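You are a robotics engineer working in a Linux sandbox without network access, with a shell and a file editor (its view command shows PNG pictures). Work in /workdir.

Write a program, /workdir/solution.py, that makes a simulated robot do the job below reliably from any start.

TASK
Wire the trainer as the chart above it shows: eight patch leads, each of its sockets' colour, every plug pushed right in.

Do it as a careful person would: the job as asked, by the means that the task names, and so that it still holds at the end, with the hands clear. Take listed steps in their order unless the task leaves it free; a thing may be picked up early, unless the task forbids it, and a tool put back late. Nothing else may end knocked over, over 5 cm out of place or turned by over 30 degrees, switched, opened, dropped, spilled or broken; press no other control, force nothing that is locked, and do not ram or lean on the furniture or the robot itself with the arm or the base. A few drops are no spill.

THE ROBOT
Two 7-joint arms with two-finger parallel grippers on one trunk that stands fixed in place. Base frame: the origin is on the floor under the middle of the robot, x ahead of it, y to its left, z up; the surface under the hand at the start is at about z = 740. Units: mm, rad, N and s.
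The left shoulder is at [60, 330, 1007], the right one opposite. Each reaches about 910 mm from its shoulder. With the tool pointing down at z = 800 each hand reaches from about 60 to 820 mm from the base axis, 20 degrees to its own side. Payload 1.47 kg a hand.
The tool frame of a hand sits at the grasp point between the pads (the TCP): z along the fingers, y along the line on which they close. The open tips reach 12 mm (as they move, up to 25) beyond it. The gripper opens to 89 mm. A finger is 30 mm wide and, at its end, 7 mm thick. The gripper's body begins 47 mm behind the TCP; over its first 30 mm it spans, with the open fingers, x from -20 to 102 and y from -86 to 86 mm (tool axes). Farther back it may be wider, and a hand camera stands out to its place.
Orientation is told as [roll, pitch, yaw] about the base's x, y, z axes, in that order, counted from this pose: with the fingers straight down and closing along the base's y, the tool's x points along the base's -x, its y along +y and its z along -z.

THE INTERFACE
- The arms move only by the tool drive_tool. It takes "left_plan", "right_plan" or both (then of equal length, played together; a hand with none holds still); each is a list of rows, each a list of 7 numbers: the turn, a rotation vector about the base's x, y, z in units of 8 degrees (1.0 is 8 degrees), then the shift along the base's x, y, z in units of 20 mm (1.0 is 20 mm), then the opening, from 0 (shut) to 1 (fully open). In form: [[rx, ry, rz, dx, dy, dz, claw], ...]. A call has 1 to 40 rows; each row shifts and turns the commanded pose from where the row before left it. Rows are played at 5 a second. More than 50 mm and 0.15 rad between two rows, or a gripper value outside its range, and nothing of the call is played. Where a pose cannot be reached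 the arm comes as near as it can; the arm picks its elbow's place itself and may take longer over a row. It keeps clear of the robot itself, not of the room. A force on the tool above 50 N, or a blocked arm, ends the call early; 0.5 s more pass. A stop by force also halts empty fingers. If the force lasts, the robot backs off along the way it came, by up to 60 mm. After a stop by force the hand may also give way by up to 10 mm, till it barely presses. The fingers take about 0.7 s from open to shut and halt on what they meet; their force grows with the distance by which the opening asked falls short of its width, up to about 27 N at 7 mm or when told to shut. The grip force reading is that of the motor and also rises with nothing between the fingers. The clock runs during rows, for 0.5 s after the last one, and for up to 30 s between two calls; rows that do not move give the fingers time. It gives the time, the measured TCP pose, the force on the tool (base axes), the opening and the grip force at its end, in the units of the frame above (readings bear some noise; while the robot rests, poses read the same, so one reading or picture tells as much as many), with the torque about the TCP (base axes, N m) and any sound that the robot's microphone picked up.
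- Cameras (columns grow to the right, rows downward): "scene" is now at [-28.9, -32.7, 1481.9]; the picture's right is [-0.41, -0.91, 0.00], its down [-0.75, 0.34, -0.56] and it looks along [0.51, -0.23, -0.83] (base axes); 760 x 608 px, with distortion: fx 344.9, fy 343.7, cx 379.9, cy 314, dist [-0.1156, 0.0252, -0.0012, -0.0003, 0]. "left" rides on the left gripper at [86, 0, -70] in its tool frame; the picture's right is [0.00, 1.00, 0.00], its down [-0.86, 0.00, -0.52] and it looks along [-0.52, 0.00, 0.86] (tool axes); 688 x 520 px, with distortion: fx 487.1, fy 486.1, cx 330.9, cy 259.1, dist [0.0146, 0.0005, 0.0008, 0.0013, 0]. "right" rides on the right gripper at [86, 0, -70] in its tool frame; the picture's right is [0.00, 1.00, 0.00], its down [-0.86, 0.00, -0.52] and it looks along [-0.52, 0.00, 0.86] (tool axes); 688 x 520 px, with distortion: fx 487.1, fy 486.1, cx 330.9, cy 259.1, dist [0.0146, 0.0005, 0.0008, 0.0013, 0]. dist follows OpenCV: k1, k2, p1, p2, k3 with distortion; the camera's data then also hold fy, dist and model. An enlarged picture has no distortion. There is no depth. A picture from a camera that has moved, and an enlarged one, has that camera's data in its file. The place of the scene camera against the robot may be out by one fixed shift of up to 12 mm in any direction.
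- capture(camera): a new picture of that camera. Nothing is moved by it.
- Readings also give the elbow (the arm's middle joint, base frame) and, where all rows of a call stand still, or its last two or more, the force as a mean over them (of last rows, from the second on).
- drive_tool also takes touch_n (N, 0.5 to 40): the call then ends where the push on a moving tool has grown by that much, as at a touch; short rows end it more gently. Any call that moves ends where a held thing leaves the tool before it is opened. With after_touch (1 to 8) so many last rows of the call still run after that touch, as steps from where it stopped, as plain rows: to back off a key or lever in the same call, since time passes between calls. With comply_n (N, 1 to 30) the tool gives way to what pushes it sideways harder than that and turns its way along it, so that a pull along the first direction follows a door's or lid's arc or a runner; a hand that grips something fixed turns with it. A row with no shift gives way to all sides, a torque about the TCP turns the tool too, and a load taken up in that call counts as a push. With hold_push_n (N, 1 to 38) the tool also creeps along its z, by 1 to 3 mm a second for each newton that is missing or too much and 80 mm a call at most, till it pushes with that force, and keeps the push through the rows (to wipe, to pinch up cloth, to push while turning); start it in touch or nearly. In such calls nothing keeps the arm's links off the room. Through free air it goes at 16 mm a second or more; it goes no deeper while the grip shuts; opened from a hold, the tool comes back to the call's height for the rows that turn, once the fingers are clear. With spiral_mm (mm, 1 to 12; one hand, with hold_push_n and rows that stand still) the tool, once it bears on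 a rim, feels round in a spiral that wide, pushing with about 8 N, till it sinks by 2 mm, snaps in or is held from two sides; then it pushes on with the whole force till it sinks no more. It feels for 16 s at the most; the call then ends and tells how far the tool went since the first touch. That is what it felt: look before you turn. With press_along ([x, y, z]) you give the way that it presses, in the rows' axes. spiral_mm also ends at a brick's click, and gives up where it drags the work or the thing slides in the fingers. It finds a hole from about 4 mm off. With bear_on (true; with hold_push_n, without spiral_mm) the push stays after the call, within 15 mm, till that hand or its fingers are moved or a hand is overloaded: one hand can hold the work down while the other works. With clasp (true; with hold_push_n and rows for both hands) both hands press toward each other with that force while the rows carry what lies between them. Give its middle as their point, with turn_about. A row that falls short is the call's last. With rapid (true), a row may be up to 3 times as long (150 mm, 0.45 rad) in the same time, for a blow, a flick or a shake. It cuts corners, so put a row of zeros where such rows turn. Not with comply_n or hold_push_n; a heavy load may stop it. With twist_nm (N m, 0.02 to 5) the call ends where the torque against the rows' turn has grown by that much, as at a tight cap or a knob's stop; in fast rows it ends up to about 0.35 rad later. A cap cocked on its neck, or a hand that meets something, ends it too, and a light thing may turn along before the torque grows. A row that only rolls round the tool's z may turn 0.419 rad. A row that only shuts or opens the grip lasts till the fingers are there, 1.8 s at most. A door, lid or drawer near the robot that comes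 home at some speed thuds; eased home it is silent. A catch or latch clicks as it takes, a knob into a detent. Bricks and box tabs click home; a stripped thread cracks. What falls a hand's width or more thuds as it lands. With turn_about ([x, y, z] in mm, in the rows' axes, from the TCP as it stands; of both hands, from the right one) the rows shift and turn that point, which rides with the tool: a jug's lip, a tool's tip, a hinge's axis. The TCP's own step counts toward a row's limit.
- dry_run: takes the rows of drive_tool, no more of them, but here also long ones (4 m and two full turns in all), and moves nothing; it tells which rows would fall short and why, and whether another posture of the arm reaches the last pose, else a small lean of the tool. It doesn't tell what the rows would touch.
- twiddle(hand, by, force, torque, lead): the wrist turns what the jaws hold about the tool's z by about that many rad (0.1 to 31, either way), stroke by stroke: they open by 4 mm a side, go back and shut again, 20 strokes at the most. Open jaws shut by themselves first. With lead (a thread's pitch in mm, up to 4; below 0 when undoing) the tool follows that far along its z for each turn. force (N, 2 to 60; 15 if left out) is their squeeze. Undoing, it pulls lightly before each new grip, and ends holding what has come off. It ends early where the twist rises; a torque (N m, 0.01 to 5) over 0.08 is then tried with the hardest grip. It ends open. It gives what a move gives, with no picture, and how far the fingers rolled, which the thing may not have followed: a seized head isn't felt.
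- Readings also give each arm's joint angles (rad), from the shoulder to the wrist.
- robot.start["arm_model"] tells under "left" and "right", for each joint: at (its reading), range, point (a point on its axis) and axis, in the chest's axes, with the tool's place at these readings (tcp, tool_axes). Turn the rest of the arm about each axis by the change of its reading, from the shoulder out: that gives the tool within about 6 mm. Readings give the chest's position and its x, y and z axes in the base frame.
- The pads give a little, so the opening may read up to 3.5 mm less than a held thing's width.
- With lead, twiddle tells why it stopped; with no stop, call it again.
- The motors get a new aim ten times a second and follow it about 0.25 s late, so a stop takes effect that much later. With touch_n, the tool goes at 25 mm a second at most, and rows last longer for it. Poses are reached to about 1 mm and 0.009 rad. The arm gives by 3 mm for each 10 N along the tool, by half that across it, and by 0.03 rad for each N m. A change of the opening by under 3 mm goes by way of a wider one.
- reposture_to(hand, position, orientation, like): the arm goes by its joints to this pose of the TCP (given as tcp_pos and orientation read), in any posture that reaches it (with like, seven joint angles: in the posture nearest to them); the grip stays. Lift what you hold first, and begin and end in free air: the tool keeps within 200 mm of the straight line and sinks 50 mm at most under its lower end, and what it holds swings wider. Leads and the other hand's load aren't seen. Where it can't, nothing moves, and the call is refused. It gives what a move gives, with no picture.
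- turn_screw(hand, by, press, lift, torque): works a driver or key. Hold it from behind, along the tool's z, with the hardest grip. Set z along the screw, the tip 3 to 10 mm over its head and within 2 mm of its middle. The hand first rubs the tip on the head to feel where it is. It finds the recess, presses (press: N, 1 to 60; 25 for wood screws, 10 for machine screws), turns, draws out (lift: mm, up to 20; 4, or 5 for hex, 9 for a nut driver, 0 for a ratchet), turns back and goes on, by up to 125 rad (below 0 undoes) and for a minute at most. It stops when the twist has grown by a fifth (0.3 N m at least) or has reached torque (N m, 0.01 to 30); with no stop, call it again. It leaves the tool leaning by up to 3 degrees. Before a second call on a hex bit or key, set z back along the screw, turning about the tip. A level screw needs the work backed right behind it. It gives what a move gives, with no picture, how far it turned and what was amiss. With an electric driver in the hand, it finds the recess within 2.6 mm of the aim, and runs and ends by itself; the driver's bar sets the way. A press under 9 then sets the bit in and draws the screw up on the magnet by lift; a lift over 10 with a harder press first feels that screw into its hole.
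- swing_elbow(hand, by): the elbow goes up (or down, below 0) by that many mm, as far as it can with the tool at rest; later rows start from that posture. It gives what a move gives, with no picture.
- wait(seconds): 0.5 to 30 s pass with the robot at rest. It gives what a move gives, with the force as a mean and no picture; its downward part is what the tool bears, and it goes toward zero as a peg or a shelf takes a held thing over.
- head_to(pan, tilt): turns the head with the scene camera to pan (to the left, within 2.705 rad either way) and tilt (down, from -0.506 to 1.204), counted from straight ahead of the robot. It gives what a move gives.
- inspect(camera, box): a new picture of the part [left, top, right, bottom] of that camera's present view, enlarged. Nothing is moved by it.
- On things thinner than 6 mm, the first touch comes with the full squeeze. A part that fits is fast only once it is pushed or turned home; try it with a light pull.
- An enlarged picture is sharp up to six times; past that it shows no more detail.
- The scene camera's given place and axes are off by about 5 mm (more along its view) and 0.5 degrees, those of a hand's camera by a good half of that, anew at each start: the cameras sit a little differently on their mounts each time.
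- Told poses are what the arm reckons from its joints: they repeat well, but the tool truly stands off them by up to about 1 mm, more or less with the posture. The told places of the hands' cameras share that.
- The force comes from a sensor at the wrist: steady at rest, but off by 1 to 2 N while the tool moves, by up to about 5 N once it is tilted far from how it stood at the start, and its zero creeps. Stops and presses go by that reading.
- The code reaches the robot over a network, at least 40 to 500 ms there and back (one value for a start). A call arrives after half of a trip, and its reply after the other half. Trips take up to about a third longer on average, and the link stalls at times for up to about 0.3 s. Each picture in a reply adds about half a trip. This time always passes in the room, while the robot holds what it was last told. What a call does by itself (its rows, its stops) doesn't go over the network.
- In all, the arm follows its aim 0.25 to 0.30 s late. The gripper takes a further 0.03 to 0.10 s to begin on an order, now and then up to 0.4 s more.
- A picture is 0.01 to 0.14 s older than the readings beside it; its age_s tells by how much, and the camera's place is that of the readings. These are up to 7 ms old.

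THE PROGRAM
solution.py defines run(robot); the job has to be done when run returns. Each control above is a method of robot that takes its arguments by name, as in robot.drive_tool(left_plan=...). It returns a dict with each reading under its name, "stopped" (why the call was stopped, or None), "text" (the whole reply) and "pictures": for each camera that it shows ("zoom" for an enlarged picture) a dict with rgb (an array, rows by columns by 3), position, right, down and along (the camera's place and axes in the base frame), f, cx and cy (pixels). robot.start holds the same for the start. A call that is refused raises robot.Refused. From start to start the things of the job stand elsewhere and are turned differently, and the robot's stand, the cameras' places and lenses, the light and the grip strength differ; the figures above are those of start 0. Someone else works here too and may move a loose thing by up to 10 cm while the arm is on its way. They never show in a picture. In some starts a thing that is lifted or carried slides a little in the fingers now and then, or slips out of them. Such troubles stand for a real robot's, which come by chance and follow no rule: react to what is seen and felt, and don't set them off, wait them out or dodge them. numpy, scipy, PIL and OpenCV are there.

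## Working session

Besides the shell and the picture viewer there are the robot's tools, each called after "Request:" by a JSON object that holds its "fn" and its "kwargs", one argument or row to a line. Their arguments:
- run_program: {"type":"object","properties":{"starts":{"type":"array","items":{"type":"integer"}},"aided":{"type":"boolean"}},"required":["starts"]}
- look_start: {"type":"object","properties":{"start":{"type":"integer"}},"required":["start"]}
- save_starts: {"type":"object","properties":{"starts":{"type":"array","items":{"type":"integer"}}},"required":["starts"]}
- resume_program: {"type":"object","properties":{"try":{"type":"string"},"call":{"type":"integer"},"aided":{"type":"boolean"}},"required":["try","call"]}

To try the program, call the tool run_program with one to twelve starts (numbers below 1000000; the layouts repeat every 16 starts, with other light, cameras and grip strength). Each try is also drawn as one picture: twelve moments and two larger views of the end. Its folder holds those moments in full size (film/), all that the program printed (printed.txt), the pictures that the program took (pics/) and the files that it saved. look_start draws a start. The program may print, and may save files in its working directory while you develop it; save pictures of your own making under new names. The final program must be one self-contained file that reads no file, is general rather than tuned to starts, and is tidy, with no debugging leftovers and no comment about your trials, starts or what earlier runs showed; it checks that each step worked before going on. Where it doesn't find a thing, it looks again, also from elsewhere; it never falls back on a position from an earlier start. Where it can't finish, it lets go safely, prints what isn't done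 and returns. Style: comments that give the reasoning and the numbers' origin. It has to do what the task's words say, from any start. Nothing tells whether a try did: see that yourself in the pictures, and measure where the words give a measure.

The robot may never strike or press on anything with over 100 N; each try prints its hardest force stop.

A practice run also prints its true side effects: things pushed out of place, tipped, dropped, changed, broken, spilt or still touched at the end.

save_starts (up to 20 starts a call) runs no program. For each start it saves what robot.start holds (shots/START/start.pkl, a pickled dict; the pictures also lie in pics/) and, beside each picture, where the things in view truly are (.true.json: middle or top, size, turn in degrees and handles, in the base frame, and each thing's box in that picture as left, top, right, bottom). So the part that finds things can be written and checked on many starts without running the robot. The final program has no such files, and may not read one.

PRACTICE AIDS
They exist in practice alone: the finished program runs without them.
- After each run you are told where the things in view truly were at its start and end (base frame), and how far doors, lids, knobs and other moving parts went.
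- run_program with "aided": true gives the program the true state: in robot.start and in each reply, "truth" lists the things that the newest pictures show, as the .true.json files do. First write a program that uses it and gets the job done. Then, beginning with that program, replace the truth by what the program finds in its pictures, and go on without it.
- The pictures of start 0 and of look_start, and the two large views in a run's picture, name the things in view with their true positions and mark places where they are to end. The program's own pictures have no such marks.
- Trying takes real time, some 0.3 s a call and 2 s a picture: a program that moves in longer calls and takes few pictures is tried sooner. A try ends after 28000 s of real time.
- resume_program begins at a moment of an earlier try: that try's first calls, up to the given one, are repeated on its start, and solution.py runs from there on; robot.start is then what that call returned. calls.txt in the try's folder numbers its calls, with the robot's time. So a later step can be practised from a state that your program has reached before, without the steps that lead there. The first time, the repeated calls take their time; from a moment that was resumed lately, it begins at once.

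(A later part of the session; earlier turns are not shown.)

Request:
{"fn": "run_program", "kwargs": {
  "starts": [0,1,2,3,4,5,6,7,8,9,12,14]
}}

```text
start 0: the program ran to its end; ended at 474 s after 231 calls; force stops 0; side effects: none; picture: runs/019_start0/film.png
truly, at the start (base frame, mm): red patch lead middle [367.0, 0.0, 744.0]; red plug middle [345.0, -101.0, 746.0], turned 6.0 degrees; red plug middle [383.0, -97.0, 746.0], turned 6.0 degrees; blue patch lead middle [701.0, 42.0, 743.0]; blue plug middle [629.0, -29.0, 746.0], turned -35.0 degrees; blue plug middle [660.0, -50.0, 746.0], turned -35.0 degrees; yellow patch lead middle [354.0, 91.0, 743.0]; yellow plug middle [341.0, -10.0, 746.0], turned 3.0 degrees; yellow plug middle [378.0, -8.0, 746.0], turned 3.0 degrees; yellow patch lead middle [384.0, -494.0, 743.0]; yellow plug middle [358.0, -397.0, 746.0], turned 4.0 degrees; yellow plug middle [396.0, -394.0, 746.0], turned 4.0 degrees; yellow patch lead middle [515.0, 109.0, 743.0]; yellow plug middle [469.0, 19.0, 746.0], turned -17.0 degrees; yellow plug middle [505.0, 8.0, 746.0], turned -17.0 degrees; green patch lead middle [330.0, -461.0, 748.0]
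truly, at the end (base frame, mm): red patch lead middle [367.0, -1.0, 744.0]; red plug middle [345.0, -101.0, 746.0], turned 6.0 degrees; red plug middle [383.0, -98.0, 746.0], turned 7.0 degrees; blue patch lead middle [701.0, 42.0, 743.0]; blue plug middle [629.0, -29.0, 746.0], turned -35.0 degrees; blue plug middle [660.0, -50.0, 746.0], turned -35.0 degrees; yellow patch lead middle [354.0, 91.0, 743.0]; yellow plug middle [341.0, -10.0, 746.0], turned 3.0 degrees; yellow plug middle [378.0, -8.0, 746.0], turned 3.0 degrees; yellow patch lead middle [384.0, -494.0, 743.0]; yellow plug middle [358.0, -397.0, 746.0], turned 4.0 degrees; yellow plug middle [396.0, -394.0, 746.0], turned 4.0 degrees; yellow patch lead middle [431.0, -163.0, 859.0]; yellow plug middle [468.0, -219.0, 807.0], turned -66.0 degrees; yellow plug middle [528.0, -177.0, 868.0], turned 98.0 degrees; green patch lead middle [467.0, -353.0, 846.0]
Not done: no plug in upper socket 1, upper socket 2, upper socket 4, upper socket 5, upper socket 6, upper socket 7, lower socket 1, lower socket 2, lower socket 3, lower socket 6, lower socket 7, lower socket 8 (counted from the left). Last trouble: the right hand was stopped: stopped in row 6 (right hand): the force on the tool changed by as much as was asked; the commanded pose now lies on the row's line, as far along as the tool got.

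start 1: the program ran to its end; ended at 425 s after 239 calls; force stops 0; side effects: none; picture: runs/019_start1/film.png
truly, at the start (base frame, mm): red patch lead middle [349.0, 257.0, 746.0]; red plug middle [290.0, 174.0, 746.0], turned -6.0 degrees; red plug middle [328.0, 171.0, 746.0], turned -6.0 degrees; blue patch lead middle [659.0, 348.0, 743.0]; blue plug middle [583.0, 281.0, 746.0], turned -38.0 degrees; blue plug middle [613.0, 258.0, 746.0], turned -38.0 degrees; yellow patch lead middle [292.0, 348.0, 743.0]; yellow plug middle [290.0, 246.0, 746.0], turned 9.0 degrees; yellow plug middle [327.0, 252.0, 746.0], turned 9.0 degrees; yellow patch lead middle [481.0, -362.0, 743.0]; yellow plug middle [459.0, -263.0, 746.0], turned 1.0 degrees; yellow plug middle [497.0, -262.0, 746.0], turned 1.0 degrees; yellow patch lead middle [459.0, 325.0, 743.0]; yellow plug middle [458.0, 223.0, 746.0], turned 10.0 degrees; yellow plug middle [495.0, 230.0, 746.0], turned 10.0 degrees; green patch lead middle [395.0, -300.0, 743.0]
truly, at the end (base frame, mm): red patch lead middle [350.0, 256.0, 745.0]; red plug middle [290.0, 174.0, 746.0], turned -6.0 degrees; red plug middle [328.0, 170.0, 746.0], turned -6.0 degrees; blue patch lead middle [659.0, 348.0, 743.0]; blue plug middle [583.0, 281.0, 746.0], turned -38.0 degrees; blue plug middle [613.0, 258.0, 746.0], turned -38.0 degrees; yellow patch lead middle [292.0, 348.0, 743.0]; yellow plug middle [290.0, 246.0, 746.0], turned 9.0 degrees; yellow plug middle [327.0, 252.0, 746.0], turned 9.0 degrees; yellow patch lead middle [481.0, -362.0, 743.0]; yellow plug middle [459.0, -263.0, 746.0], turned 1.0 degrees; yellow plug middle [497.0, -262.0, 746.0], turned 1.0 degrees; yellow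 patch lead middle [423.0, 69.0, 876.0]; yellow plug middle [468.0, 31.0, 807.0], turned 98.0 degrees; yellow plug middle [528.0, 73.0, 867.0], turned 35.0 degrees; green patch lead middle [423.0, -81.0, 872.0]
Not done: no plug in upper socket 1, upper socket 2, upper socket 4, upper socket 5, upper socket 6, upper socket 7, lower socket 1, lower socket 2, lower socket 3, lower socket 6, lower socket 7, lower socket 8 (counted from the left). Last trouble: the yellow plug slipped out of the fingers.

start 2: the program ran to its end; ended at 345 s after 169 calls; force stops 0; side effects: none; picture: runs/019_start2/film.png
truly, at the start (base frame, mm): red patch lead middle [355.0, 766.0, 743.0]; red plug middle [329.0, 668.0, 746.0], turned -4.0 degrees; red plug middle [367.0, 665.0, 746.0], turned -4.0 degrees; blue patch lead middle [528.0, 797.0, 743.0]; blue plug middle [531.0, 695.0, 746.0], turned 13.0 degrees; blue plug middle [569.0, 704.0, 746.0], turned 13.0 degrees; yellow patch lead middle [292.0, 680.0, 743.0]; yellow plug middle [279.0, 579.0, 746.0], turned -19.0 degrees; yellow patch lead middle [401.0, 182.0, 747.0]; yellow plug middle [339.0, 263.0, 746.0], turned 11.0 degrees; yellow plug middle [376.0, 270.0, 746.0], turned 11.0 degrees; yellow patch lead middle [464.0, 752.0, 743.0]; yellow plug middle [444.0, 653.0, 746.0], turned -1.0 degrees; yellow plug middle [482.0, 653.0, 746.0], turned -1.0 degrees; green patch lead middle [424.0, 71.0, 743.0]; green plug middle [393.0, 167.0, 746.0], turned 7.0 degrees
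truly, at the end (base frame, mm): red patch lead middle [355.0, 766.0, 743.0]; red plug middle [329.0, 668.0, 746.0], turned -4.0 degrees; red plug middle [367.0, 665.0, 746.0], turned -4.0 degrees; blue patch lead middle [528.0, 797.0, 743.0]; blue plug middle [531.0, 695.0, 746.0], turned 13.0 degrees; blue plug middle [569.0, 704.0, 746.0], turned 13.0 degrees; yellow patch lead middle [371.0, 461.0, 868.0]; yellow plug middle [478.0, 473.0, 868.0], turned -45.0 degrees; yellow plug middle [418.0, 431.0, 807.0], turned 99.0 degrees; yellow patch lead middle [401.0, 182.0, 747.0]; yellow plug middle [339.0, 263.0, 746.0], turned 11.0 degrees; yellow plug middle [376.0, 270.0, 746.0], turned 11.0 degrees; yellow patch lead middle [464.0, 752.0, 743.0]; yellow plug middle [444.0, 653.0, 746.0], turned -1.0 degrees; yellow plug middle [482.0, 653.0, 746.0], turned -1.0 degrees; green patch lead middle [424.0, 71.0, 743.0]
Not done: no plug in upper socket 1, upper socket 2, upper socket 4, upper socket 5, upper socket 6, upper socket 7, lower socket 1, lower socket 2, lower socket 3, lower socket 6, lower socket 7, lower socket 8 (counted from the left). Last trouble: None.

start 3: the program ran to its end; ended at 364 s after 224 calls; force stops 0; side effects: none; picture: runs/019_start3/film.png
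truly, at the start (base frame, mm): red patch lead middle [504.0, 397.0, 743.0]; red plug middle [471.0, 301.0, 746.0], turned -9.0 degrees; red plug middle [508.0, 296.0, 746.0], turned -9.0 degrees; blue patch lead middle [732.0, 543.0, 743.0]; blue plug middle [699.0, 447.0, 746.0], turned -8.0 degrees; blue plug middle [736.0, 442.0, 746.0], turned -8.0 degrees; yellow patch lead middle [537.0, 495.0, 744.0]; yellow plug middle [500.0, 401.0, 746.0], turned -14.0 degrees; yellow plug middle [534.0, 395.0, 746.0], turned -10.0 degrees; yellow patch lead middle [511.0, -97.0, 743.0]; yellow plug middle [521.0, 4.0, 746.0], turned -16.0 degrees; yellow plug middle [557.0, -7.0, 746.0], turned -16.0 degrees; yellow patch lead middle [584.0, 472.0, 743.0]; yellow plug middle [602.0, 373.0, 746.0], turned 19.0 degrees; yellow plug middle [637.0, 386.0, 746.0], turned 22.0 degrees; green patch lead middle [617.0, -169.0, 743.0]
truly, at the end (base frame, mm): red patch lead middle [504.0, 397.0, 743.0]; red plug middle [471.0, 301.0, 746.0], turned -9.0 degrees; red plug middle [508.0, 296.0, 746.0], turned -9.0 degrees; blue patch lead middle [732.0, 543.0, 743.0]; blue plug middle [699.0, 447.0, 746.0], turned -8.0 degrees; blue plug middle [736.0, 442.0, 746.0], turned -8.0 degrees; yellow patch lead middle [536.0, 495.0, 743.0]; yellow plug middle [500.0, 401.0, 746.0], turned -12.0 degrees; yellow plug middle [535.0, 394.0, 746.0], turned -10.0 degrees; yellow patch lead middle [510.0, -97.0, 743.0]; yellow plug middle [521.0, 3.0, 746.0], turned -19.0 degrees; yellow plug middle [557.0, -7.0, 746.0], turned -16.0 degrees; yellow patch lead middle [622.0, 159.0, 849.0]; yellow plug middle [618.0, 181.0, 808.0], turned 96.0 degrees; yellow plug middle [678.0, 223.0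, 868.0], turned -106.0 degrees; green patch lead middle [573.0, 69.0, 871.0]
Not done: no plug in upper socket 1, upper socket 2, upper socket 4, upper socket 5, upper socket 6, upper socket 7, lower socket 1, lower socket 2, lower socket 3, lower socket 6, lower socket 7, lower socket 8 (counted from the left). Last trouble: None.

start 4: the program ran to its end; ended at 461 s after 259 calls; force stops 0; side effects: none; picture: runs/019_start4/film.png
truly, at the start (base frame, mm): red patch lead middle [469.0, 352.0, 745.0]; red plug middle [443.0, 263.0, 746.0], turned -18.0 degrees; red plug middle [468.0, 250.0, 746.0], turned -21.0 degrees; blue patch lead middle [628.0, 492.0, 743.0]; blue plug middle [583.0, 401.0, 746.0], turned -16.0 degrees; blue plug middle [619.0, 391.0, 746.0], turned -16.0 degrees; yellow patch lead middle [343.0, 355.0, 743.0]; yellow plug middle [344.0, 254.0, 746.0], turned 11.0 degrees; yellow plug middle [381.0, 261.0, 746.0], turned 11.0 degrees; yellow patch lead middle [533.0, -272.0, 743.0]; yellow plug middle [504.0, -175.0, 746.0], turned 6.0 degrees; yellow plug middle [542.0, -171.0, 746.0], turned 6.0 degrees; yellow patch lead middle [414.0, 440.0, 743.0]; yellow plug middle [418.0, 339.0, 746.0], turned 13.0 degrees; yellow plug middle [455.0, 348.0, 746.0], turned 13.0 degrees; green patch lead middle [442.0, -129.0, 748.0]
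truly, at the end (base frame, mm): red patch lead middle [469.0, 352.0, 745.0]; red plug middle [443.0, 263.0, 746.0], turned -18.0 degrees; red plug middle [468.0, 250.0, 746.0], turned -21.0 degrees; blue patch lead middle [628.0, 492.0, 743.0]; blue plug middle [583.0, 401.0, 746.0], turned -16.0 degrees; blue plug middle [619.0, 391.0, 746.0], turned -16.0 degrees; yellow patch lead middle [474.0, 144.0, 859.0]; yellow plug middle [518.0, 131.0, 808.0], turned 98.0 degrees; yellow plug middle [578.0, 173.0, 867.0], turned 98.0 degrees; yellow patch lead middle [533.0, -272.0, 743.0]; yellow plug middle [504.0, -175.0, 746.0], turned 6.0 degrees; yellow plug middle [542.0, -171.0, 746.0], turned 6.0 degrees; yellow patch lead middle [414.0, 440.0, 743.0]; yellow plug middle [418.0, 339.0, 746.0], turned 13.0 degrees; yellow plug middle [455.0, 348.0, 746.0], turned 13.0 degrees; green patch lead middle [480.0, 17.0, 878.0]
Not done: no plug in upper socket 1, upper socket 2, upper socket 4, upper socket 5, upper socket 6, upper socket 7, lower socket 1, lower socket 2, lower socket 3, lower socket 6, lower socket 7, lower socket 8 (counted from the left). Last trouble: the left hand was stopped: stopped in row 6 (left hand): the force on the tool changed by as much as was asked; the commanded pose now lies on the row's line, as far along as the tool got.

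start 5: the program ran to its end; ended at 323 s after 181 calls; force stops 0; side effects: none; picture: runs/019_start5/film.png
truly, at the start (base frame, mm): red patch lead middle [282.0, 276.0, 743.0]; red plug middle [332.0, 188.0, 746.0], turned 40.0 degrees; red plug middle [361.0, 212.0, 746.0], turned 40.0 degrees; blue patch lead middle [661.0, 397.0, 743.0]; blue plug middle [634.0, 299.0, 746.0], turned -5.0 degrees; blue plug middle [672.0, 296.0, 746.0], turned -5.0 degrees; yellow patch lead middle [291.0, 438.0, 743.0]; yellow plug middle [282.0, 337.0, 746.0], turned 6.0 degrees; yellow plug middle [320.0, 340.0, 746.0], turned 6.0 degrees; yellow patch lead middle [471.0, -316.0, 743.0]; yellow plug middle [457.0, -216.0, 746.0], turned -3.0 degrees; yellow plug middle [495.0, -218.0, 746.0], turned -3.0 degrees; yellow patch lead middle [459.0, 392.0, 743.0]; yellow plug middle [417.0, 300.0, 746.0], turned -14.0 degrees; yellow plug middle [453.0, 291.0, 746.0], turned -14.0 degrees; green patch lead middle [402.0, -225.0, 743.0]
truly, at the end (base frame, mm): red patch lead middle [282.0, 276.0, 743.0]; red plug middle [332.0, 188.0, 746.0], turned 40.0 degrees; red plug middle [361.0, 212.0, 746.0], turned 40.0 degrees; blue patch lead middle [661.0, 397.0, 743.0]; blue plug middle [634.0, 299.0, 746.0], turned -5.0 degrees; blue plug middle [672.0, 296.0, 746.0], turned -5.0 degrees; yellow patch lead middle [427.0, 85.0, 891.0]; yellow plug middle [528.0, 123.0, 868.0], turned -63.0 degrees; yellow plug middle [468.0, 81.0, 807.0], turned 96.0 degrees; yellow patch lead middle [471.0, -316.0, 743.0]; yellow plug middle [457.0, -216.0, 746.0], turned -3.0 degrees; yellow plug middle [495.0, -218.0, 746.0], turned -3.0 degrees; yellow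 patch lead middle [459.0, 392.0, 743.0]; yellow plug middle [417.0, 300.0, 746.0], turned -14.0 degrees; yellow plug middle [453.0, 291.0, 746.0], turned -14.0 degrees; green patch lead middle [402.0, -225.0, 743.0]
Not done: no plug in upper socket 1, upper socket 2, upper socket 4, upper socket 5, upper socket 6, upper socket 7, lower socket 1, lower socket 2, lower socket 3, lower socket 6, lower socket 7, lower socket 8 (counted from the left). Last trouble: the fingers didn't close on the yellow lead alone.

start 6: the program ran to its end; ended at 360 s after 185 calls; force stops 0; side effects: none; picture: runs/019_start6/film.png
truly, at the start (base frame, mm): red patch lead middle [412.0, 214.0, 743.0]; red plug middle [348.0, 136.0, 746.0], turned -28.0 degrees; red plug middle [382.0, 118.0, 746.0], turned -28.0 degrees; blue patch lead middle [567.0, 324.0, 743.0]; blue plug middle [541.0, 226.0, 746.0], turned -4.0 degrees; blue plug middle [579.0, 223.0, 746.0], turned -4.0 degrees; yellow patch lead middle [309.0, 367.0, 743.0]; yellow plug middle [319.0, 266.0, 746.0], turned 17.0 degrees; yellow plug middle [356.0, 277.0, 746.0], turned 16.0 degrees; yellow patch lead middle [401.0, -272.0, 745.0]; yellow plug middle [351.0, -187.0, 746.0], turned 24.0 degrees; yellow plug middle [386.0, -172.0, 746.0], turned 23.0 degrees; yellow patch lead middle [390.0, 304.0, 743.0]; yellow plug middle [362.0, 205.0, 746.0], turned 1.0 degrees; yellow plug middle [401.0, 206.0, 746.0], turned 1.0 degrees; green patch lead middle [412.0, -374.0, 744.0]
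truly, at the end (base frame, mm): red patch lead middle [412.0, 214.0, 743.0]; red plug middle [348.0, 136.0, 746.0], turned -28.0 degrees; red plug middle [382.0, 118.0, 746.0], turned -28.0 degrees; blue patch lead middle [567.0, 324.0, 743.0]; blue plug middle [541.0, 226.0, 746.0], turned -4.0 degrees; blue plug middle [579.0, 223.0, 746.0], turned -4.0 degrees; yellow patch lead middle [421.0, -2.0, 886.0]; yellow plug middle [468.0, -19.0, 807.0], turned 98.0 degrees; yellow plug middle [528.0, 23.0, 868.0], turned 65.0 degrees; yellow patch lead middle [401.0, -272.0, 745.0]; yellow plug middle [351.0, -187.0, 746.0], turned 24.0 degrees; yellow plug middle [386.0, -172.0, 746.0], turned 23.0 degrees; yellow patch lead middle [391.0, 304.0, 743.0]; yellow plug middle [362.0, 205.0, 746.0], turned -1.0 degrees; yellow plug middle [401.0, 206.0, 746.0], turned 1.0 degrees; green patch lead middle [412.0, -374.0, 744.0]
Not done: no plug in upper socket 1, upper socket 2, upper socket 4, upper socket 5, upper socket 6, upper socket 7, lower socket 1, lower socket 2, lower socket 3, lower socket 6, lower socket 7, lower socket 8 (counted from the left). Last trouble: the free yellow plug couldn't be taken as it lay.

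start 7: the program ran to its end; ended at 355 s after 164 calls; force stops 0; side effects: none; picture: runs/019_start7/film.png
truly, at the start (base frame, mm): red patch lead middle [298.0, 391.0, 743.0]; red plug middle [308.0, 291.0, 746.0], turned 17.0 degrees; red plug middle [344.0, 301.0, 746.0], turned 17.0 degrees; blue patch lead middle [655.0, 499.0, 743.0]; blue plug middle [615.0, 406.0, 746.0], turned -12.0 degrees; blue plug middle [652.0, 398.0, 746.0], turned -12.0 degrees; yellow patch lead middle [381.0, 473.0, 743.0]; yellow plug middle [379.0, 372.0, 746.0], turned 10.0 degrees; yellow plug middle [416.0, 378.0, 746.0], turned 10.0 degrees; yellow patch lead middle [300.0, -67.0, 743.0]; yellow plug middle [334.0, 28.0, 746.0], turned -31.0 degrees; yellow plug middle [367.0, 8.0, 746.0], turned -31.0 degrees; yellow patch lead middle [497.0, 478.0, 743.0]; yellow plug middle [487.0, 377.0, 746.0], turned 5.0 degrees; yellow plug middle [524.0, 380.0, 746.0], turned 5.0 degrees; green patch lead middle [432.0, -161.0, 743.0]
truly, at the end (base frame, mm): red patch lead middle [298.0, 391.0, 743.0]; red plug middle [308.0, 290.0, 746.0], turned 17.0 degrees; red plug middle [342.0, 300.0, 746.0], turned 16.0 degrees; blue patch lead middle [655.0, 499.0, 743.0]; blue plug middle [615.0, 406.0, 746.0], turned -12.0 degrees; blue plug middle [652.0, 398.0, 746.0], turned -12.0 degrees; yellow patch lead middle [419.0, 207.0, 874.0]; yellow plug middle [528.0, 223.0, 867.0], turned -45.0 degrees; yellow plug middle [468.0, 181.0, 808.0], turned 98.0 degrees; yellow patch lead middle [300.0, -67.0, 743.0]; yellow plug middle [333.0, 29.0, 746.0], turned -28.0 degrees; yellow plug middle [367.0, 8.0, 746.0], turned -31.0 degrees; yellow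 patch lead middle [497.0, 478.0, 743.0]; yellow plug middle [487.0, 377.0, 746.0], turned 5.0 degrees; yellow plug middle [524.0, 380.0, 746.0], turned 5.0 degrees; green patch lead middle [362.0, -100.0, 743.0]
Not done: no plug in upper socket 1, upper socket 2, upper socket 4, upper socket 5, upper socket 6, upper socket 7, lower socket 1, lower socket 2, lower socket 3, lower socket 6, lower socket 7, lower socket 8 (counted from the left). Last trouble: None.

start 8: the program ran to its end; ended at 313 s after 161 calls; force stops 0; side effects: none; picture: runs/019_start8/film.png
truly, at the start (base frame, mm): red patch lead middle [402.0, 340.0, 743.0]; red plug middle [402.0, 238.0, 746.0], turned 10.0 degrees; red plug middle [439.0, 245.0, 746.0], turned 10.0 degrees; blue patch lead middle [602.0, 492.0, 743.0]; blue plug middle [639.0, 397.0, 746.0], turned 32.0 degrees; blue plug middle [671.0, 418.0, 746.0], turned 32.0 degrees; yellow patch lead middle [495.0, 366.0, 743.0]; yellow plug middle [490.0, 265.0, 746.0], turned 8.0 degrees; yellow plug middle [528.0, 270.0, 746.0], turned 8.0 degrees; yellow patch lead middle [570.0, -254.0, 743.0]; yellow plug middle [557.0, -154.0, 746.0], turned -4.0 degrees; yellow plug middle [595.0, -156.0, 746.0], turned -4.0 degrees; yellow patch lead middle [533.0, 454.0, 743.0]; yellow plug middle [536.0, 353.0, 746.0], turned 13.0 degrees; yellow plug middle [573.0, 361.0, 746.0], turned 13.0 degrees; green patch lead middle [492.0, -252.0, 743.0]
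truly, at the end (base frame, mm): red patch lead middle [402.0, 340.0, 743.0]; red plug middle [402.0, 238.0, 746.0], turned 10.0 degrees; red plug middle [439.0, 245.0, 746.0], turned 10.0 degrees; blue patch lead middle [602.0, 492.0, 743.0]; blue plug middle [639.0, 397.0, 746.0], turned 32.0 degrees; blue plug middle [671.0, 418.0, 746.0], turned 32.0 degrees; yellow patch lead middle [536.0, 136.0, 908.0]; yellow plug middle [568.0, 131.0, 807.0], turned 98.0 degrees; yellow plug middle [628.0, 173.0, 867.0], turned -166.0 degrees; yellow patch lead middle [570.0, -254.0, 743.0]; yellow plug middle [557.0, -154.0, 746.0], turned -4.0 degrees; yellow plug middle [595.0, -156.0, 746.0], turned -4.0 degrees; yellow patch lead middle [533.0, 454.0, 743.0]; yellow plug middle [536.0, 353.0, 746.0], turned 13.0 degrees; yellow plug middle [573.0, 361.0, 746.0], turned 13.0 degrees; green patch lead middle [492.0, -252.0, 743.0]
Not done: no plug in upper socket 1, upper socket 2, upper socket 4, upper socket 5, upper socket 6, upper socket 7, lower socket 1, lower socket 2, lower socket 3, lower socket 6, lower socket 7, lower socket 8 (counted from the left). Last trouble: None.

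start 9: the program ran to its end; ended at 418 s after 193 calls; force stops 0; side effects: none; picture: runs/019_start9/film.png
truly, at the start (base frame, mm): red patch lead middle [522.0, 179.0, 743.0]; red plug middle [482.0, 86.0, 746.0], turned -13.0 degrees; red plug middle [519.0, 78.0, 746.0], turned -13.0 degrees; blue patch lead middle [657.0, 310.0, 743.0]; blue plug middle [640.0, 210.0, 746.0], turned 1.0 degrees; blue plug middle [678.0, 211.0, 746.0], turned 1.0 degrees; yellow patch lead middle [499.0, 305.0, 743.0]; yellow plug middle [482.0, 204.0, 746.0], turned 1.0 degrees; yellow plug middle [520.0, 205.0, 746.0], turned 1.0 degrees; yellow patch lead middle [590.0, -414.0, 743.0]; yellow plug middle [556.0, -318.0, 746.0], turned 8.0 degrees; yellow plug middle [594.0, -313.0, 746.0], turned 8.0 degrees; yellow patch lead middle [580.0, 278.0, 743.0]; yellow plug middle [564.0, 178.0, 746.0], turned 1.0 degrees; yellow plug middle [602.0, 179.0, 746.0], turned 1.0 degrees; green patch lead middle [457.0, -317.0, 743.0]
truly, at the end (base frame, mm): red patch lead middle [522.0, 179.0, 743.0]; red plug middle [482.0, 86.0, 746.0], turned -13.0 degrees; red plug middle [519.0, 78.0, 746.0], turned -13.0 degrees; blue patch lead middle [657.0, 310.0, 743.0]; blue plug middle [640.0, 210.0, 746.0], turned 1.0 degrees; blue plug middle [678.0, 211.0, 746.0], turned 1.0 degrees; yellow patch lead middle [522.0, 9.0, 873.0]; yellow plug middle [568.0, -19.0, 808.0], turned 98.0 degrees; yellow plug middle [628.0, 23.0, 867.0], turned 97.0 degrees; yellow patch lead middle [590.0, -414.0, 743.0]; yellow plug middle [556.0, -318.0, 746.0], turned 8.0 degrees; yellow plug middle [594.0, -313.0, 746.0], turned 8.0 degrees; yellow patch lead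 middle [580.0, 278.0, 743.0]; yellow plug middle [564.0, 178.0, 746.0], turned 1.0 degrees; yellow plug middle [602.0, 179.0, 746.0], turned 1.0 degrees; green patch lead middle [600.0, -122.0, 897.0]
Not done: no plug in upper socket 1, upper socket 2, upper socket 4, upper socket 5, upper socket 6, upper socket 7, lower socket 1, lower socket 2, lower socket 3, lower socket 6, lower socket 7, lower socket 8 (counted from the left). Last trouble: the right hand was stopped: stopped in row 8 (right hand): the force on the tool changed by as much as was asked; the commanded pose now lies on the row's line, as far along as the tool got.

start 12: the program ran to its end; ended at 498 s after 282 calls; force stops 0; side effects: none; picture: runs/019_start12/film.png
truly, at the start (base frame, mm): red patch lead middle [554.0, 348.0, 743.0]; red plug middle [535.0, 249.0, 746.0], turned -1.0 degrees; red plug middle [573.0, 249.0, 746.0], turned -1.0 degrees; blue patch lead middle [769.0, 314.0, 743.0]; blue plug middle [805.0, 220.0, 746.0], turned 32.0 degrees; blue plug middle [837.0, 240.0, 746.0], turned 32.0 degrees; yellow patch lead middle [464.0, 285.0, 743.0]; yellow plug middle [434.0, 188.0, 746.0], turned -6.0 degrees; yellow plug middle [472.0, 184.0, 746.0], turned -6.0 degrees; yellow patch lead middle [572.0, -266.0, 745.0]; yellow plug middle [542.0, -169.0, 746.0], turned 3.0 degrees; yellow plug middle [580.0, -167.0, 746.0], turned 3.0 degrees; yellow patch lead middle [625.0, 332.0, 743.0]; yellow plug middle [625.0, 230.0, 746.0], turned 11.0 degrees; yellow plug middle [662.0, 238.0, 746.0], turned 11.0 degrees; green patch lead middle [576.0, -379.0, 743.0]
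truly, at the end (base frame, mm): red patch lead middle [554.0, 348.0, 743.0]; red plug middle [535.0, 249.0, 746.0], turned -1.0 degrees; red plug middle [573.0, 249.0, 746.0], turned -1.0 degrees; blue patch lead middle [769.0, 314.0, 743.0]; blue plug middle [805.0, 220.0, 746.0], turned 32.0 degrees; blue plug middle [837.0, 240.0, 746.0], turned 32.0 degrees; yellow patch lead middle [570.0, 59.0, 864.0]; yellow plug middle [678.0, 73.0, 868.0], turned -40.0 degrees; yellow plug middle [618.0, 31.0, 807.0], turned 98.0 degrees; yellow patch lead middle [572.0, -266.0, 745.0]; yellow plug middle [542.0, -169.0, 746.0], turned 3.0 degrees; yellow plug middle [580.0, -167.0, 746.0], turned 3.0 degrees; yellow patch lead middle [625.0, 332.0, 743.0]; yellow plug middle [625.0, 230.0, 746.0], turned 11.0 degrees; yellow plug middle [662.0, 238.0, 746.0], turned 11.0 degrees; green patch lead middle [576.0, -379.0, 743.0]
Not done: no plug in upper socket 1, upper socket 2, upper socket 4, upper socket 5, upper socket 6, upper socket 7, upper socket 8, lower socket 1, lower socket 2, lower socket 3, lower socket 6, lower socket 7, lower socket 8 (counted from the left). Last trouble: the fingers didn't close on the green lead alone.

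start 14: the program ran to its end; ended at 349 s after 177 calls; force stops 0; side effects: none; picture: runs/019_start14/film.png
truly, at the start (base frame, mm): red patch lead middle [274.0, 150.0, 743.0]; red plug middle [326.0, 66.0, 746.0], turned 39.0 degrees; red plug middle [355.0, 89.0, 746.0], turned 39.0 degrees; blue patch lead middle [544.0, 298.0, 743.0]; blue plug middle [530.0, 197.0, 746.0], turned 2.0 degrees; blue plug middle [567.0, 199.0, 746.0], turned 2.0 degrees; yellow patch lead middle [289.0, 306.0, 743.0]; yellow plug middle [271.0, 206.0, 746.0], turned 1.0 degrees; yellow plug middle [309.0, 206.0, 746.0], turned 1.0 degrees; yellow patch lead middle [354.0, -367.0, 743.0]; yellow plug middle [333.0, -268.0, 746.0], turned 1.0 degrees; yellow plug middle [371.0, -267.0, 746.0], turned 1.0 degrees; yellow patch lead middle [397.0, 269.0, 743.0]; yellow plug middle [402.0, 168.0, 746.0], turned 14.0 degrees; yellow plug middle [439.0, 177.0, 746.0], turned 14.0 degrees; green patch lead middle [356.0, -443.0, 744.0]
truly, at the end (base frame, mm): red patch lead middle [274.0, 150.0, 743.0]; red plug middle [326.0, 65.0, 746.0], turned 41.0 degrees; red plug middle [355.0, 89.0, 746.0], turned 39.0 degrees; blue patch lead middle [544.0, 298.0, 743.0]; blue plug middle [530.0, 197.0, 746.0], turned 2.0 degrees; blue plug middle [567.0, 199.0, 746.0], turned 2.0 degrees; yellow patch lead middle [289.0, 306.0, 743.0]; yellow plug middle [271.0, 206.0, 746.0], turned 1.0 degrees; yellow plug middle [309.0, 206.0, 746.0], turned 1.0 degrees; yellow patch lead middle [354.0, -367.0, 743.0]; yellow plug middle [333.0, -268.0, 746.0], turned 1.0 degrees; yellow plug middle [371.0, -267.0, 746.0], turned 1.0 degrees; yellow patch lead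 middle [385.0, -33.0, 891.0]; yellow plug middle [418.0, -69.0, 807.0], turned 91.0 degrees; yellow plug middle [478.0, -27.0, 867.0], turned -166.0 degrees; green patch lead middle [356.0, -443.0, 744.0]
Not done: no plug in upper socket 1, upper socket 2, upper socket 4, upper socket 5, upper socket 6, upper socket 7, lower socket 1, lower socket 2, lower socket 3, lower socket 6, lower socket 7, lower socket 8 (counted from the left). Last trouble: None.
```

```bash
cd /workdir; for s in 0 1 2 3 4 5 6 7 8 9 12 14; do echo "== $s"; grep -E "cage|berth|change grip|at hand|follow|SETBACK|=== lead|gripped|move plug|pull cord" runs/019_start$s/log.txt | sed -E 's/^\[([0-9]+) [0-9]+s [0-9]+r\]/\1/; s/np\.[a-z0-9]+\(([-0-9.]+)\)/\1/g' | awk '/=== lead/{on=($NF!="None")} on||/SETBACK/' | cut -c1-150 | sed -E 's/berth (yellow|green) //; s/ +/ /g; s/at hand/ah/; s/score //' | tr '\n' ';' | sed 's/[0-9]* === /\n/g'; echo; done
```

```text
== 0

lead 2 11 11;63 cage 14.0;63 move plug yellow [-98.58 196.38 6.5 ] to [-195. 193. 6.5] [-0.01 1. 0. ] (90, 0, 8, 18.5) 0.0;70 ah 0.9 0.0 -0 0.90;76 SETBACK the free yellow plug couldn't be taken as it lay;
lead 2 11 11;87 ah -0.6 0.0 -0 0.95;93 gripped front -0.8 (78) rear 0.6 (0.091);
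lead 7 12 12;147 cage 15.0;147 [-167.31 82.99 6.5 ] [-0.34 0.94 0. ] to [-205.87 164.57 6.5 ] [-0.27 0.96 0. ] (90, 0, 19.0, 26.0) 3.637102569404938;153 ah 0.0 -1.0 0 0.95;157 change grip [-0.27 0.29 2.23];160 ah -5.4 0.2 12 0.85;160 follow -7.4 0.4 12;163 ah 2.8 2.0 12 0.74;170 SETBACK the right hand was stopped: stopped in row 6 (right hand): the force on the tool changed by as much as was asked; the commanded pose now l;
lead 7 12 12;179 [-190.43 96.63 6.5 ] [-0.62 0.78 0. ] to [-205.87 164.57 6.5 ] [-0.27 0.96 0. ] (90, 0, 19.0, 26.0) 3.095430944113266;188 ah 0.6 -0.0 -0 0.98;192 change grip [ 0.13 -0.11 1.43];195 ah -14.0 0.4 4 0.77;195 follow -16.0 0.5 4;198 ah -13.5 -0.1 12 0.59;198 follow -15.5 0.1 12;201 ah 0.5 1.0 12 0.74;210 gripped front -0.2 (80) rear 1.8 (0.096);
== 1

lead 2 11 11;53 cage 15.0;53 [-143.1 190.91 6.5 ] [0.08 1. 0. ] to [-171. -175.37 6.5 ] [-0.5 -0.87 0. ] (90, 0, 19.0, 26.0) 5.675205434350406;59 ah -1.7 -0.0 0 0.99;63 change grip [ 0.18 -0.66 2.07];66 ah 1.3 -1.7 -12 0.61;75 gripped front -0.3 (36) rear 2.9 (0.085);107 SETBACK the yellow plug slipped out of the fingers;
lead 2 11 11;136 ah -0.0 0.0 -0 1.00;142 gripped front -0.7 (88) rear 0.4 (0.118);
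lead 7 12 12;194 cage 13.4;194 [-176.19 -184.55 6.5 ] [-0.11 -0.99 0. ] to [-150. -223. 6.5] [ 0. -1. 0.] (90, 0, 19.0, 26.0) 0.9599448048531534;200 ah -0.0 -0.0 0 1.00;204 change grip [-0.09 -0.05 1.67];207 ah -10.5 1.0 0 0.84;207 follow -12.5 1.0 0;210 ah -2.2 -0.8 0 0.81;216 gripped front -0.9 (83) rear -0.0 (0.074);
== 2

lead 2 11 11;53 cage 15.0;53 [-203.14 230.53 6.5 ] [-0.27 0.96 0. ] to [-160.87 221.57 6.5 ] [-0.26 0.97 0. ] (90, 0, 19.0, 26.0) 1.3085728675546635;60 ah 0.1 0.1 0 0.93;64 change grip [-0.32 0.57 0.37];67 ah -0.5 -0.0 -12 0.72;73 gripped front 0.6 (65) rear 2.2 (0.104);
lead 7 12 12;130 cage 13.4;130 [-177.14 94.48 6.5 ] [-0.03 1. 0. ] to [-150. 181. 6.5] [0. 1. 0.] (90, 0, 19.0, 26.0) 4.395837091625582;138 ah 0.0 0.0 -0 0.98;142 change grip [0.36 0.61 0.27];145 ah -1.8 -0.1 -0 0.86;151 gripped front -0.6 (75) rear 0.1 (0.046);
== 3

lead 2 11 11;52 cage 13.4;52 [-183.11 -114.37 6.5 ] [-0.07 -1. 0. ] to [-186. -160.37 6.5 ] [-0.5 -0.86 0. ] (90, 0, 19.0, 26.0) 4.147507234084102;59 ah 0.0 0.0 0 0.96;63 change grip [ 0.15 -0.79 1.03];66 ah -1.8 1.0 12 0.80;72 gripped front -0.1 (63) rear 0.8 (0.117);89 gripped front 0.6 (49) rear -0.8 (0.101);
lead 7 12 12;177 cage 14.0;177 [-180.33 -182.44 6.5 ] [-0.15 -0.99 0. ] to [-190.87 -221.57 6.5 ] [-0.26 -0.97 0. ] (90, 0, 19.0, 26.0) 0.5608443039136628;183 ah 1.4 0.0 0 0.98;187 change grip [-0.09 0.62 1.53];190 ah -13.7 0.0 6 0.88;190 follow -15.7 0.1 6;193 ah -7.7 0.0 6 0.92;193 follow -9.8 0.1 6;196 ah 1.5 0.0 6 0.91;202 gripped front 0.2 (113) rear 1.4 (0.158);
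== 4

lead 2 11 11;54 cage 15.0;54 [-185.3 183.84 6.5 ] [-0.16 0.99 0. ] to [-175.87 221.57 6.5 ] [-0.26 0.97 0. ] (90, 0, 19.0, 26.0) 0.9600767009891465;60 ah -0.2 -0.0 0 0.98;64 change grip [-0.09 0.36 1.1 ];67 ah -15.1 0.1 -11 0.71;67 follow -17.1 -0.1 -11;70 ah 3.9 0.0 -6 0.84;76 gripped front 0.5 (77) rear 2.0 (0.131);
lead 7 12 12;127 cage 13.4;127 [-170.99 119.8 6.5 ] [0.38 0.92 0. ] to [-201. 160.37 6.5 ] [-0.5 0.87 0. ] (90, 0, 19.0, 26.0) 5.750476522614622;134 ah 0.1 -1.0 0 0.96;138 change grip [-0.55 0.11 0.3 ];141 ah -0.0 1.1 0 0.76;188 SETBACK the pin didn't go into socket 7;
lead 7 12 12;208 ah 3.3 0.0 -0 0.90;215 SETBACK the left hand was stopped: stopped in row 6 (left hand): the force on the tool changed by as much as was asked; the commanded pose now lie;
lead 7 12 12;220 [-209.37 152.17 6.5 ] [-0.72 0.69 0. ] to [-165. 181. 6.5] [0. 1. 0.] (90, 0, 19.0, 26.0) 1.3530000858781372;226 ah 0.5 1.0 -0 0.96;230 change grip [0.1 0.31 0.2 ];233 ah -1.6 0.7 10 0.75;239 gripped front -0.1 (114) rear 0.9 (0.111);
== 5

lead 2 11 11;56 cage 15.0;56 [-186.25 -121.29 6.5 ] [ 0.05 -1. 0. ] to [-171. -175.37 6.5 ] [-0.5 -0.87 0. ] (90, 0, 19.0, 26.0) 5.741934855666379;62 ah 0.0 0.0 0 1.00;66 change grip [ 0.21 -0.49 1.61];69 ah -3.6 0.9 10 0.64;69 follow -5.6 1.0 10;72 ah 6.2 1.1 12 0.69;74 SETBACK the fingers didn't close on the yellow lead alone;
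lead 2 11 11;89 ah 2.9 0.0 -0 0.97;95 gripped front -0.0 (54) rear 1.5 (0.062);
lead 7 12 12;143 cage 13.4;143 [-188.86 -231.04 6.5 ] [-0.23 -0.97 0. ] to [-165. -223. 6.5] [-0. -1. 0.] (90, 0, 19.0, 26.0) 1.1418787093050071;149 ah 0.1 1.0 -0 0.96;153 change grip [-0.11 -0.49 2.51];156 ah 2.6 -1.0 -6 0.89;162 gripped front -0.0 (90) rear 1.6 (0.070);
== 6

lead 2 11 11;52 cage 13.4;56 pull cord yellow [-173. 122. 1.5] to [-195. 118. 6.5] [0. 1. 0.] (90, 0, 0, 26.0) 0.1502697193538013;64 SETBACK the free yellow plug couldn't be taken as it lay;
lead 2 11 11;71 [-207.12 100. 6.5 ] [-0.44 0.9 0. ] to [-205.87 206.57 6.5 ] [-0.26 0.97 0. ] (90, 0, 19.0, 26.0) 0.2815109721054353;77 ah 0.0 -0.0 -0 0.96;81 change grip [ 0.39 -0.65 1.52];84 ah -10.2 -1.0 -0 0.92;84 follow -12.2 -1.0 -0;87 ah -9.3 -0.0 -6 0.86;87 follow -11.3 -0.1 -6;90 ah -2.2 -0.0 -12 0.85;96 gripped front 0.4 (61) rear 2.2 (0.110);
lead 7 12 12;147 cage 14.0;147 [-195.97 95. 6.5 ] [-0.08 1. 0. ] to [-201. 160.37 6.5 ] [-0.5 0.87 0. ] (90, 0, 19.0, 26.0) 3.324553992827192;154 ah -1.9 0.0 0 0.98;158 change grip [0.02 0.5 1.82];161 ah -1.9 -0.2 -12 0.85;167 gripped front 0.2 (77) rear 1.0 (0.073);
== 7

lead 2 11 11;56 cage 13.4;56 [-167.73 251.63 6.5 ] [-0.01 1. 0. ] to [-150. 238. 6.5] [0. 1. 0.] (90, 0, 19.0, 18.5) 2.4719290101873117;63 ah -1.9 -0.0 -0 1.00;67 change grip [0.23 0.18 1.2 ];70 ah 3.8 1.0 0 0.84;76 gripped front 0.6 (80) rear 1.8 (0.131);
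lead 7 12 12;125 cage 14.0;125 [-170.13 94.69 6.5 ] [0.14 0.99 0. ] to [-150. 196. 6.5] [0. 1. 0.] (75, 0, 19.0, 26.0) 4.461242654986647;131 ah 0.8 -0.0 0 0.95;135 change grip [0.44 0.08 0.1 ];138 ah 1.7 -0.2 -0 0.86;144 gripped front -0.1 (90) rear 1.3 (0.085);
== 8

lead 2 11 11;53 cage 15.0;53 [-177.12 -87.21 6.5 ] [-0.01 -1. 0. ] to [-201. -145.37 6.5 ] [-0.5 -0.87 0. ] (90, 0, 19.0, 26.0) 5.705387674050135;60 ah -0.3 0.2 -0 0.89;64 change grip [-0.37 -0.8 0.51];67 ah -0.6 1.0 11 0.63;73 gripped front 0.2 (64) rear 1.6 (0.093);
lead 7 12 12;123 cage 13.4;123 [-202.97 -223.59 6.5 ] [-0.31 -0.95 0. ] to [-160.87 -221.57 6.5 ] [-0.26 -0.97 0. ] (90, 0, 19.0, 26.0) 0.2806549595975846;129 ah 0.0 -0.0 -0 0.98;133 change grip [ 0.53 -0.1 0.61];136 ah 1.5 0.6 6 0.69;142 gripped front 0.2 (66) rear 1.8 (0.082);
== 9

lead 2 11 11;56 cage 13.4;56 [-159.05 193.74 6.5 ] [-0.01 1. 0. ] to [-150. 223. 6.5] [-0. 1. 0.] (90, 0, 19.0, 26.0) 0.3239965479185332;62 ah 0.1 0.0 -0 1.00;66 change grip [ 0.31 0.2 -0.16];69 ah -21.1 -1.0 0 0.95;70 follow -23.1 -1.0 0;73 ah 2.4 -0.9 0 0.88;79 gripped front 0.5 (60) rear 1.8 (0.075);
lead 7 12 12;130 cage 14.0;130 [-188.51 137.39 6.5 ] [-0.11 0.99 0. ] to [-201. 160.37 6.5 ] [-0.5 0.87 0. ] (90, 0, 19.0, 26.0) 5.810502030583648;137 ah 0.1 -0.0 -0 1.00;141 change grip [-0.05 0.92 1.84];144 ah 0.8 -0.4 -12 0.69;151 SETBACK the right hand was stopped: stopped in row 8 (right hand): the force on the tool changed by as much as was asked; the commanded pose now l;
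lead 7 12 12;166 ah 0.6 -0.7 0 0.90;172 gripped front -0.6 (65) rear 0.7 (0.071);
== 12

lead 2 11 11;55 cage 13.4;55 [-204.95 227.95 6.5 ] [-0.3 0.95 0. ] to [-160.87 221.57 6.5 ] [-0.26 0.97 0. ] (90, 0, 19.0, 26.0) 0.5697398683848154;61 ah -0.1 0.0 0 0.99;65 change grip [0.91 0.17 1.67];68 ah 1.4 -1.0 -12 0.68;74 gripped front 0.2 (90) rear 1.3 (0.148);
lead 7 12 12;136 cage 14.0;136 [-167.51 75.39 6.5 ] [-0.91 0.41 0. ] to [-201. 160.37 6.5 ] [-0.5 0.87 0. ] (90, 18, 19.0, 36.8) 5.039780428550873;146 change grip [-0.17 0.01 -0.93];149 ah -36.5 -4.2 -0 0.34;151 SETBACK the fingers didn't close on the green lead alone;
lead 7 12 12;159 [-170.51 113.4 6.5 ] [-0.69 0.72 0. ] to [-186. -202.37 6.5 ] [-0.5 -0.86 0. ] (90, -18, 19.0, 36.8) 0.397224958746781;171 change grip [ 1.04 -0.15 -0.13];174 ah -0.5 -0.0 -0 0.00;176 SETBACK the fingers didn't close on the green lead alone;
lead 7 12 12;195 [-223.3 1.45 6.5 ] [-1. 0.09 0. ] to [-150. -223. 6.5] [-0. -1. 0.] (90, 0, 19.0, 26.0) 0.4493662166532796;201 ah 0.7 -0.0 -0 1.00;205 change grip [0.04 0.22 0.07];208 ah -8.0 0.0 -6 0.86;208 follow -10.0 -0.1 -6;211 ah -8.2 -0.0 -6 0.76;211 follow -10.2 -0.1 -6;214 ah -9.9 0.0 -6 0.80;214 follow -11.9 -0.1 -6;217 ah -9.9 0.1 -6 0.77;217 follow -11.9 -0.0 -6;218 SETBACK the green plug keeps sliding from between the fingers;
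lead 7 12 12;225 [-162.5 -156.86 6.5 ] [-0.58 -0.82 0. ] to [-195. -208. 6.5] [-0. -1. 0.] (90, 0, 19.0, 26.0) 0.42045356999020544;231 ah 0.0 -0.0 -0 0.99;235 change grip [ 0.39 -0.03 0.27];238 ah -12.1 0.0 -8 0.66;238 follow -14.1 -0.1 -8;241 ah -13.1 0.5 -6 0.67;241 follow -15.1 0.4 -6;244 ah -12.6 0.0 -6 0.74;244 follow -14.6 -0.1 -6;247 ah -11.9 0.1 -6 0.73;247 follow -13.9 -0.0 -6;248 SETBACK the green plug keeps sliding from between the fingers;
lead 7 12 12;259 [-206.29 -118.56 6.5 ] [-0.85 -0.52 0. ] to [-186. -202.37 6.5 ] [-0.5 -0.86 0. ] (90, 0, 19.0, 26.0) 0.40963460817284364;265 ah 0.3 0.0 0 1.00;269 change grip [-0.06 0.05 -0.03];272 ah -40.0 -7.1 1 0.51;274 SETBACK the fingers didn't close on the green lead alone;
== 14

lead 2 11 11;52 cage 13.4;52 [-189.73 -97.63 6.5 ] [-0.11 -0.99 0. ] to [-160.87 -179.57 6.5 ] [-0.26 -0.97 0. ] (75, 0, 19.0, 26.0) 2.8517348715745197;60 ah 5.2 1.5 -21 0.75;60 follow 4.1 1.1 -21;63 ah 2.2 5.0 -6 0.86;63 follow 1.2 4.9 -6;66 ah 1.7 0.7 -2 0.94;70 change grip [-0.3 -0.24 1.21];73 ah 6.5 0.9 0 0.89;73 follow 4.5 0.9 0;76 ah 0.5 -0.7 -0 0.90;82 gripped front -0.2 (69) rear 1.1 (0.075);
lead 7 12 12;135 cage 14.0;135 [-197.26 -223.84 6.5 ] [-0.25 -0.97 0. ] to [-165. -223. 6.5] [ 0. -1. 0.] (90, 18, 19.0, 36.8) 3.4904046533824826;148 change grip [ 0.04 -0.66 1.31];151 ah 3.3 -1.6 -5 0.85;157 gripped front 0.2 (67) rear 1.9 (0.073);
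```

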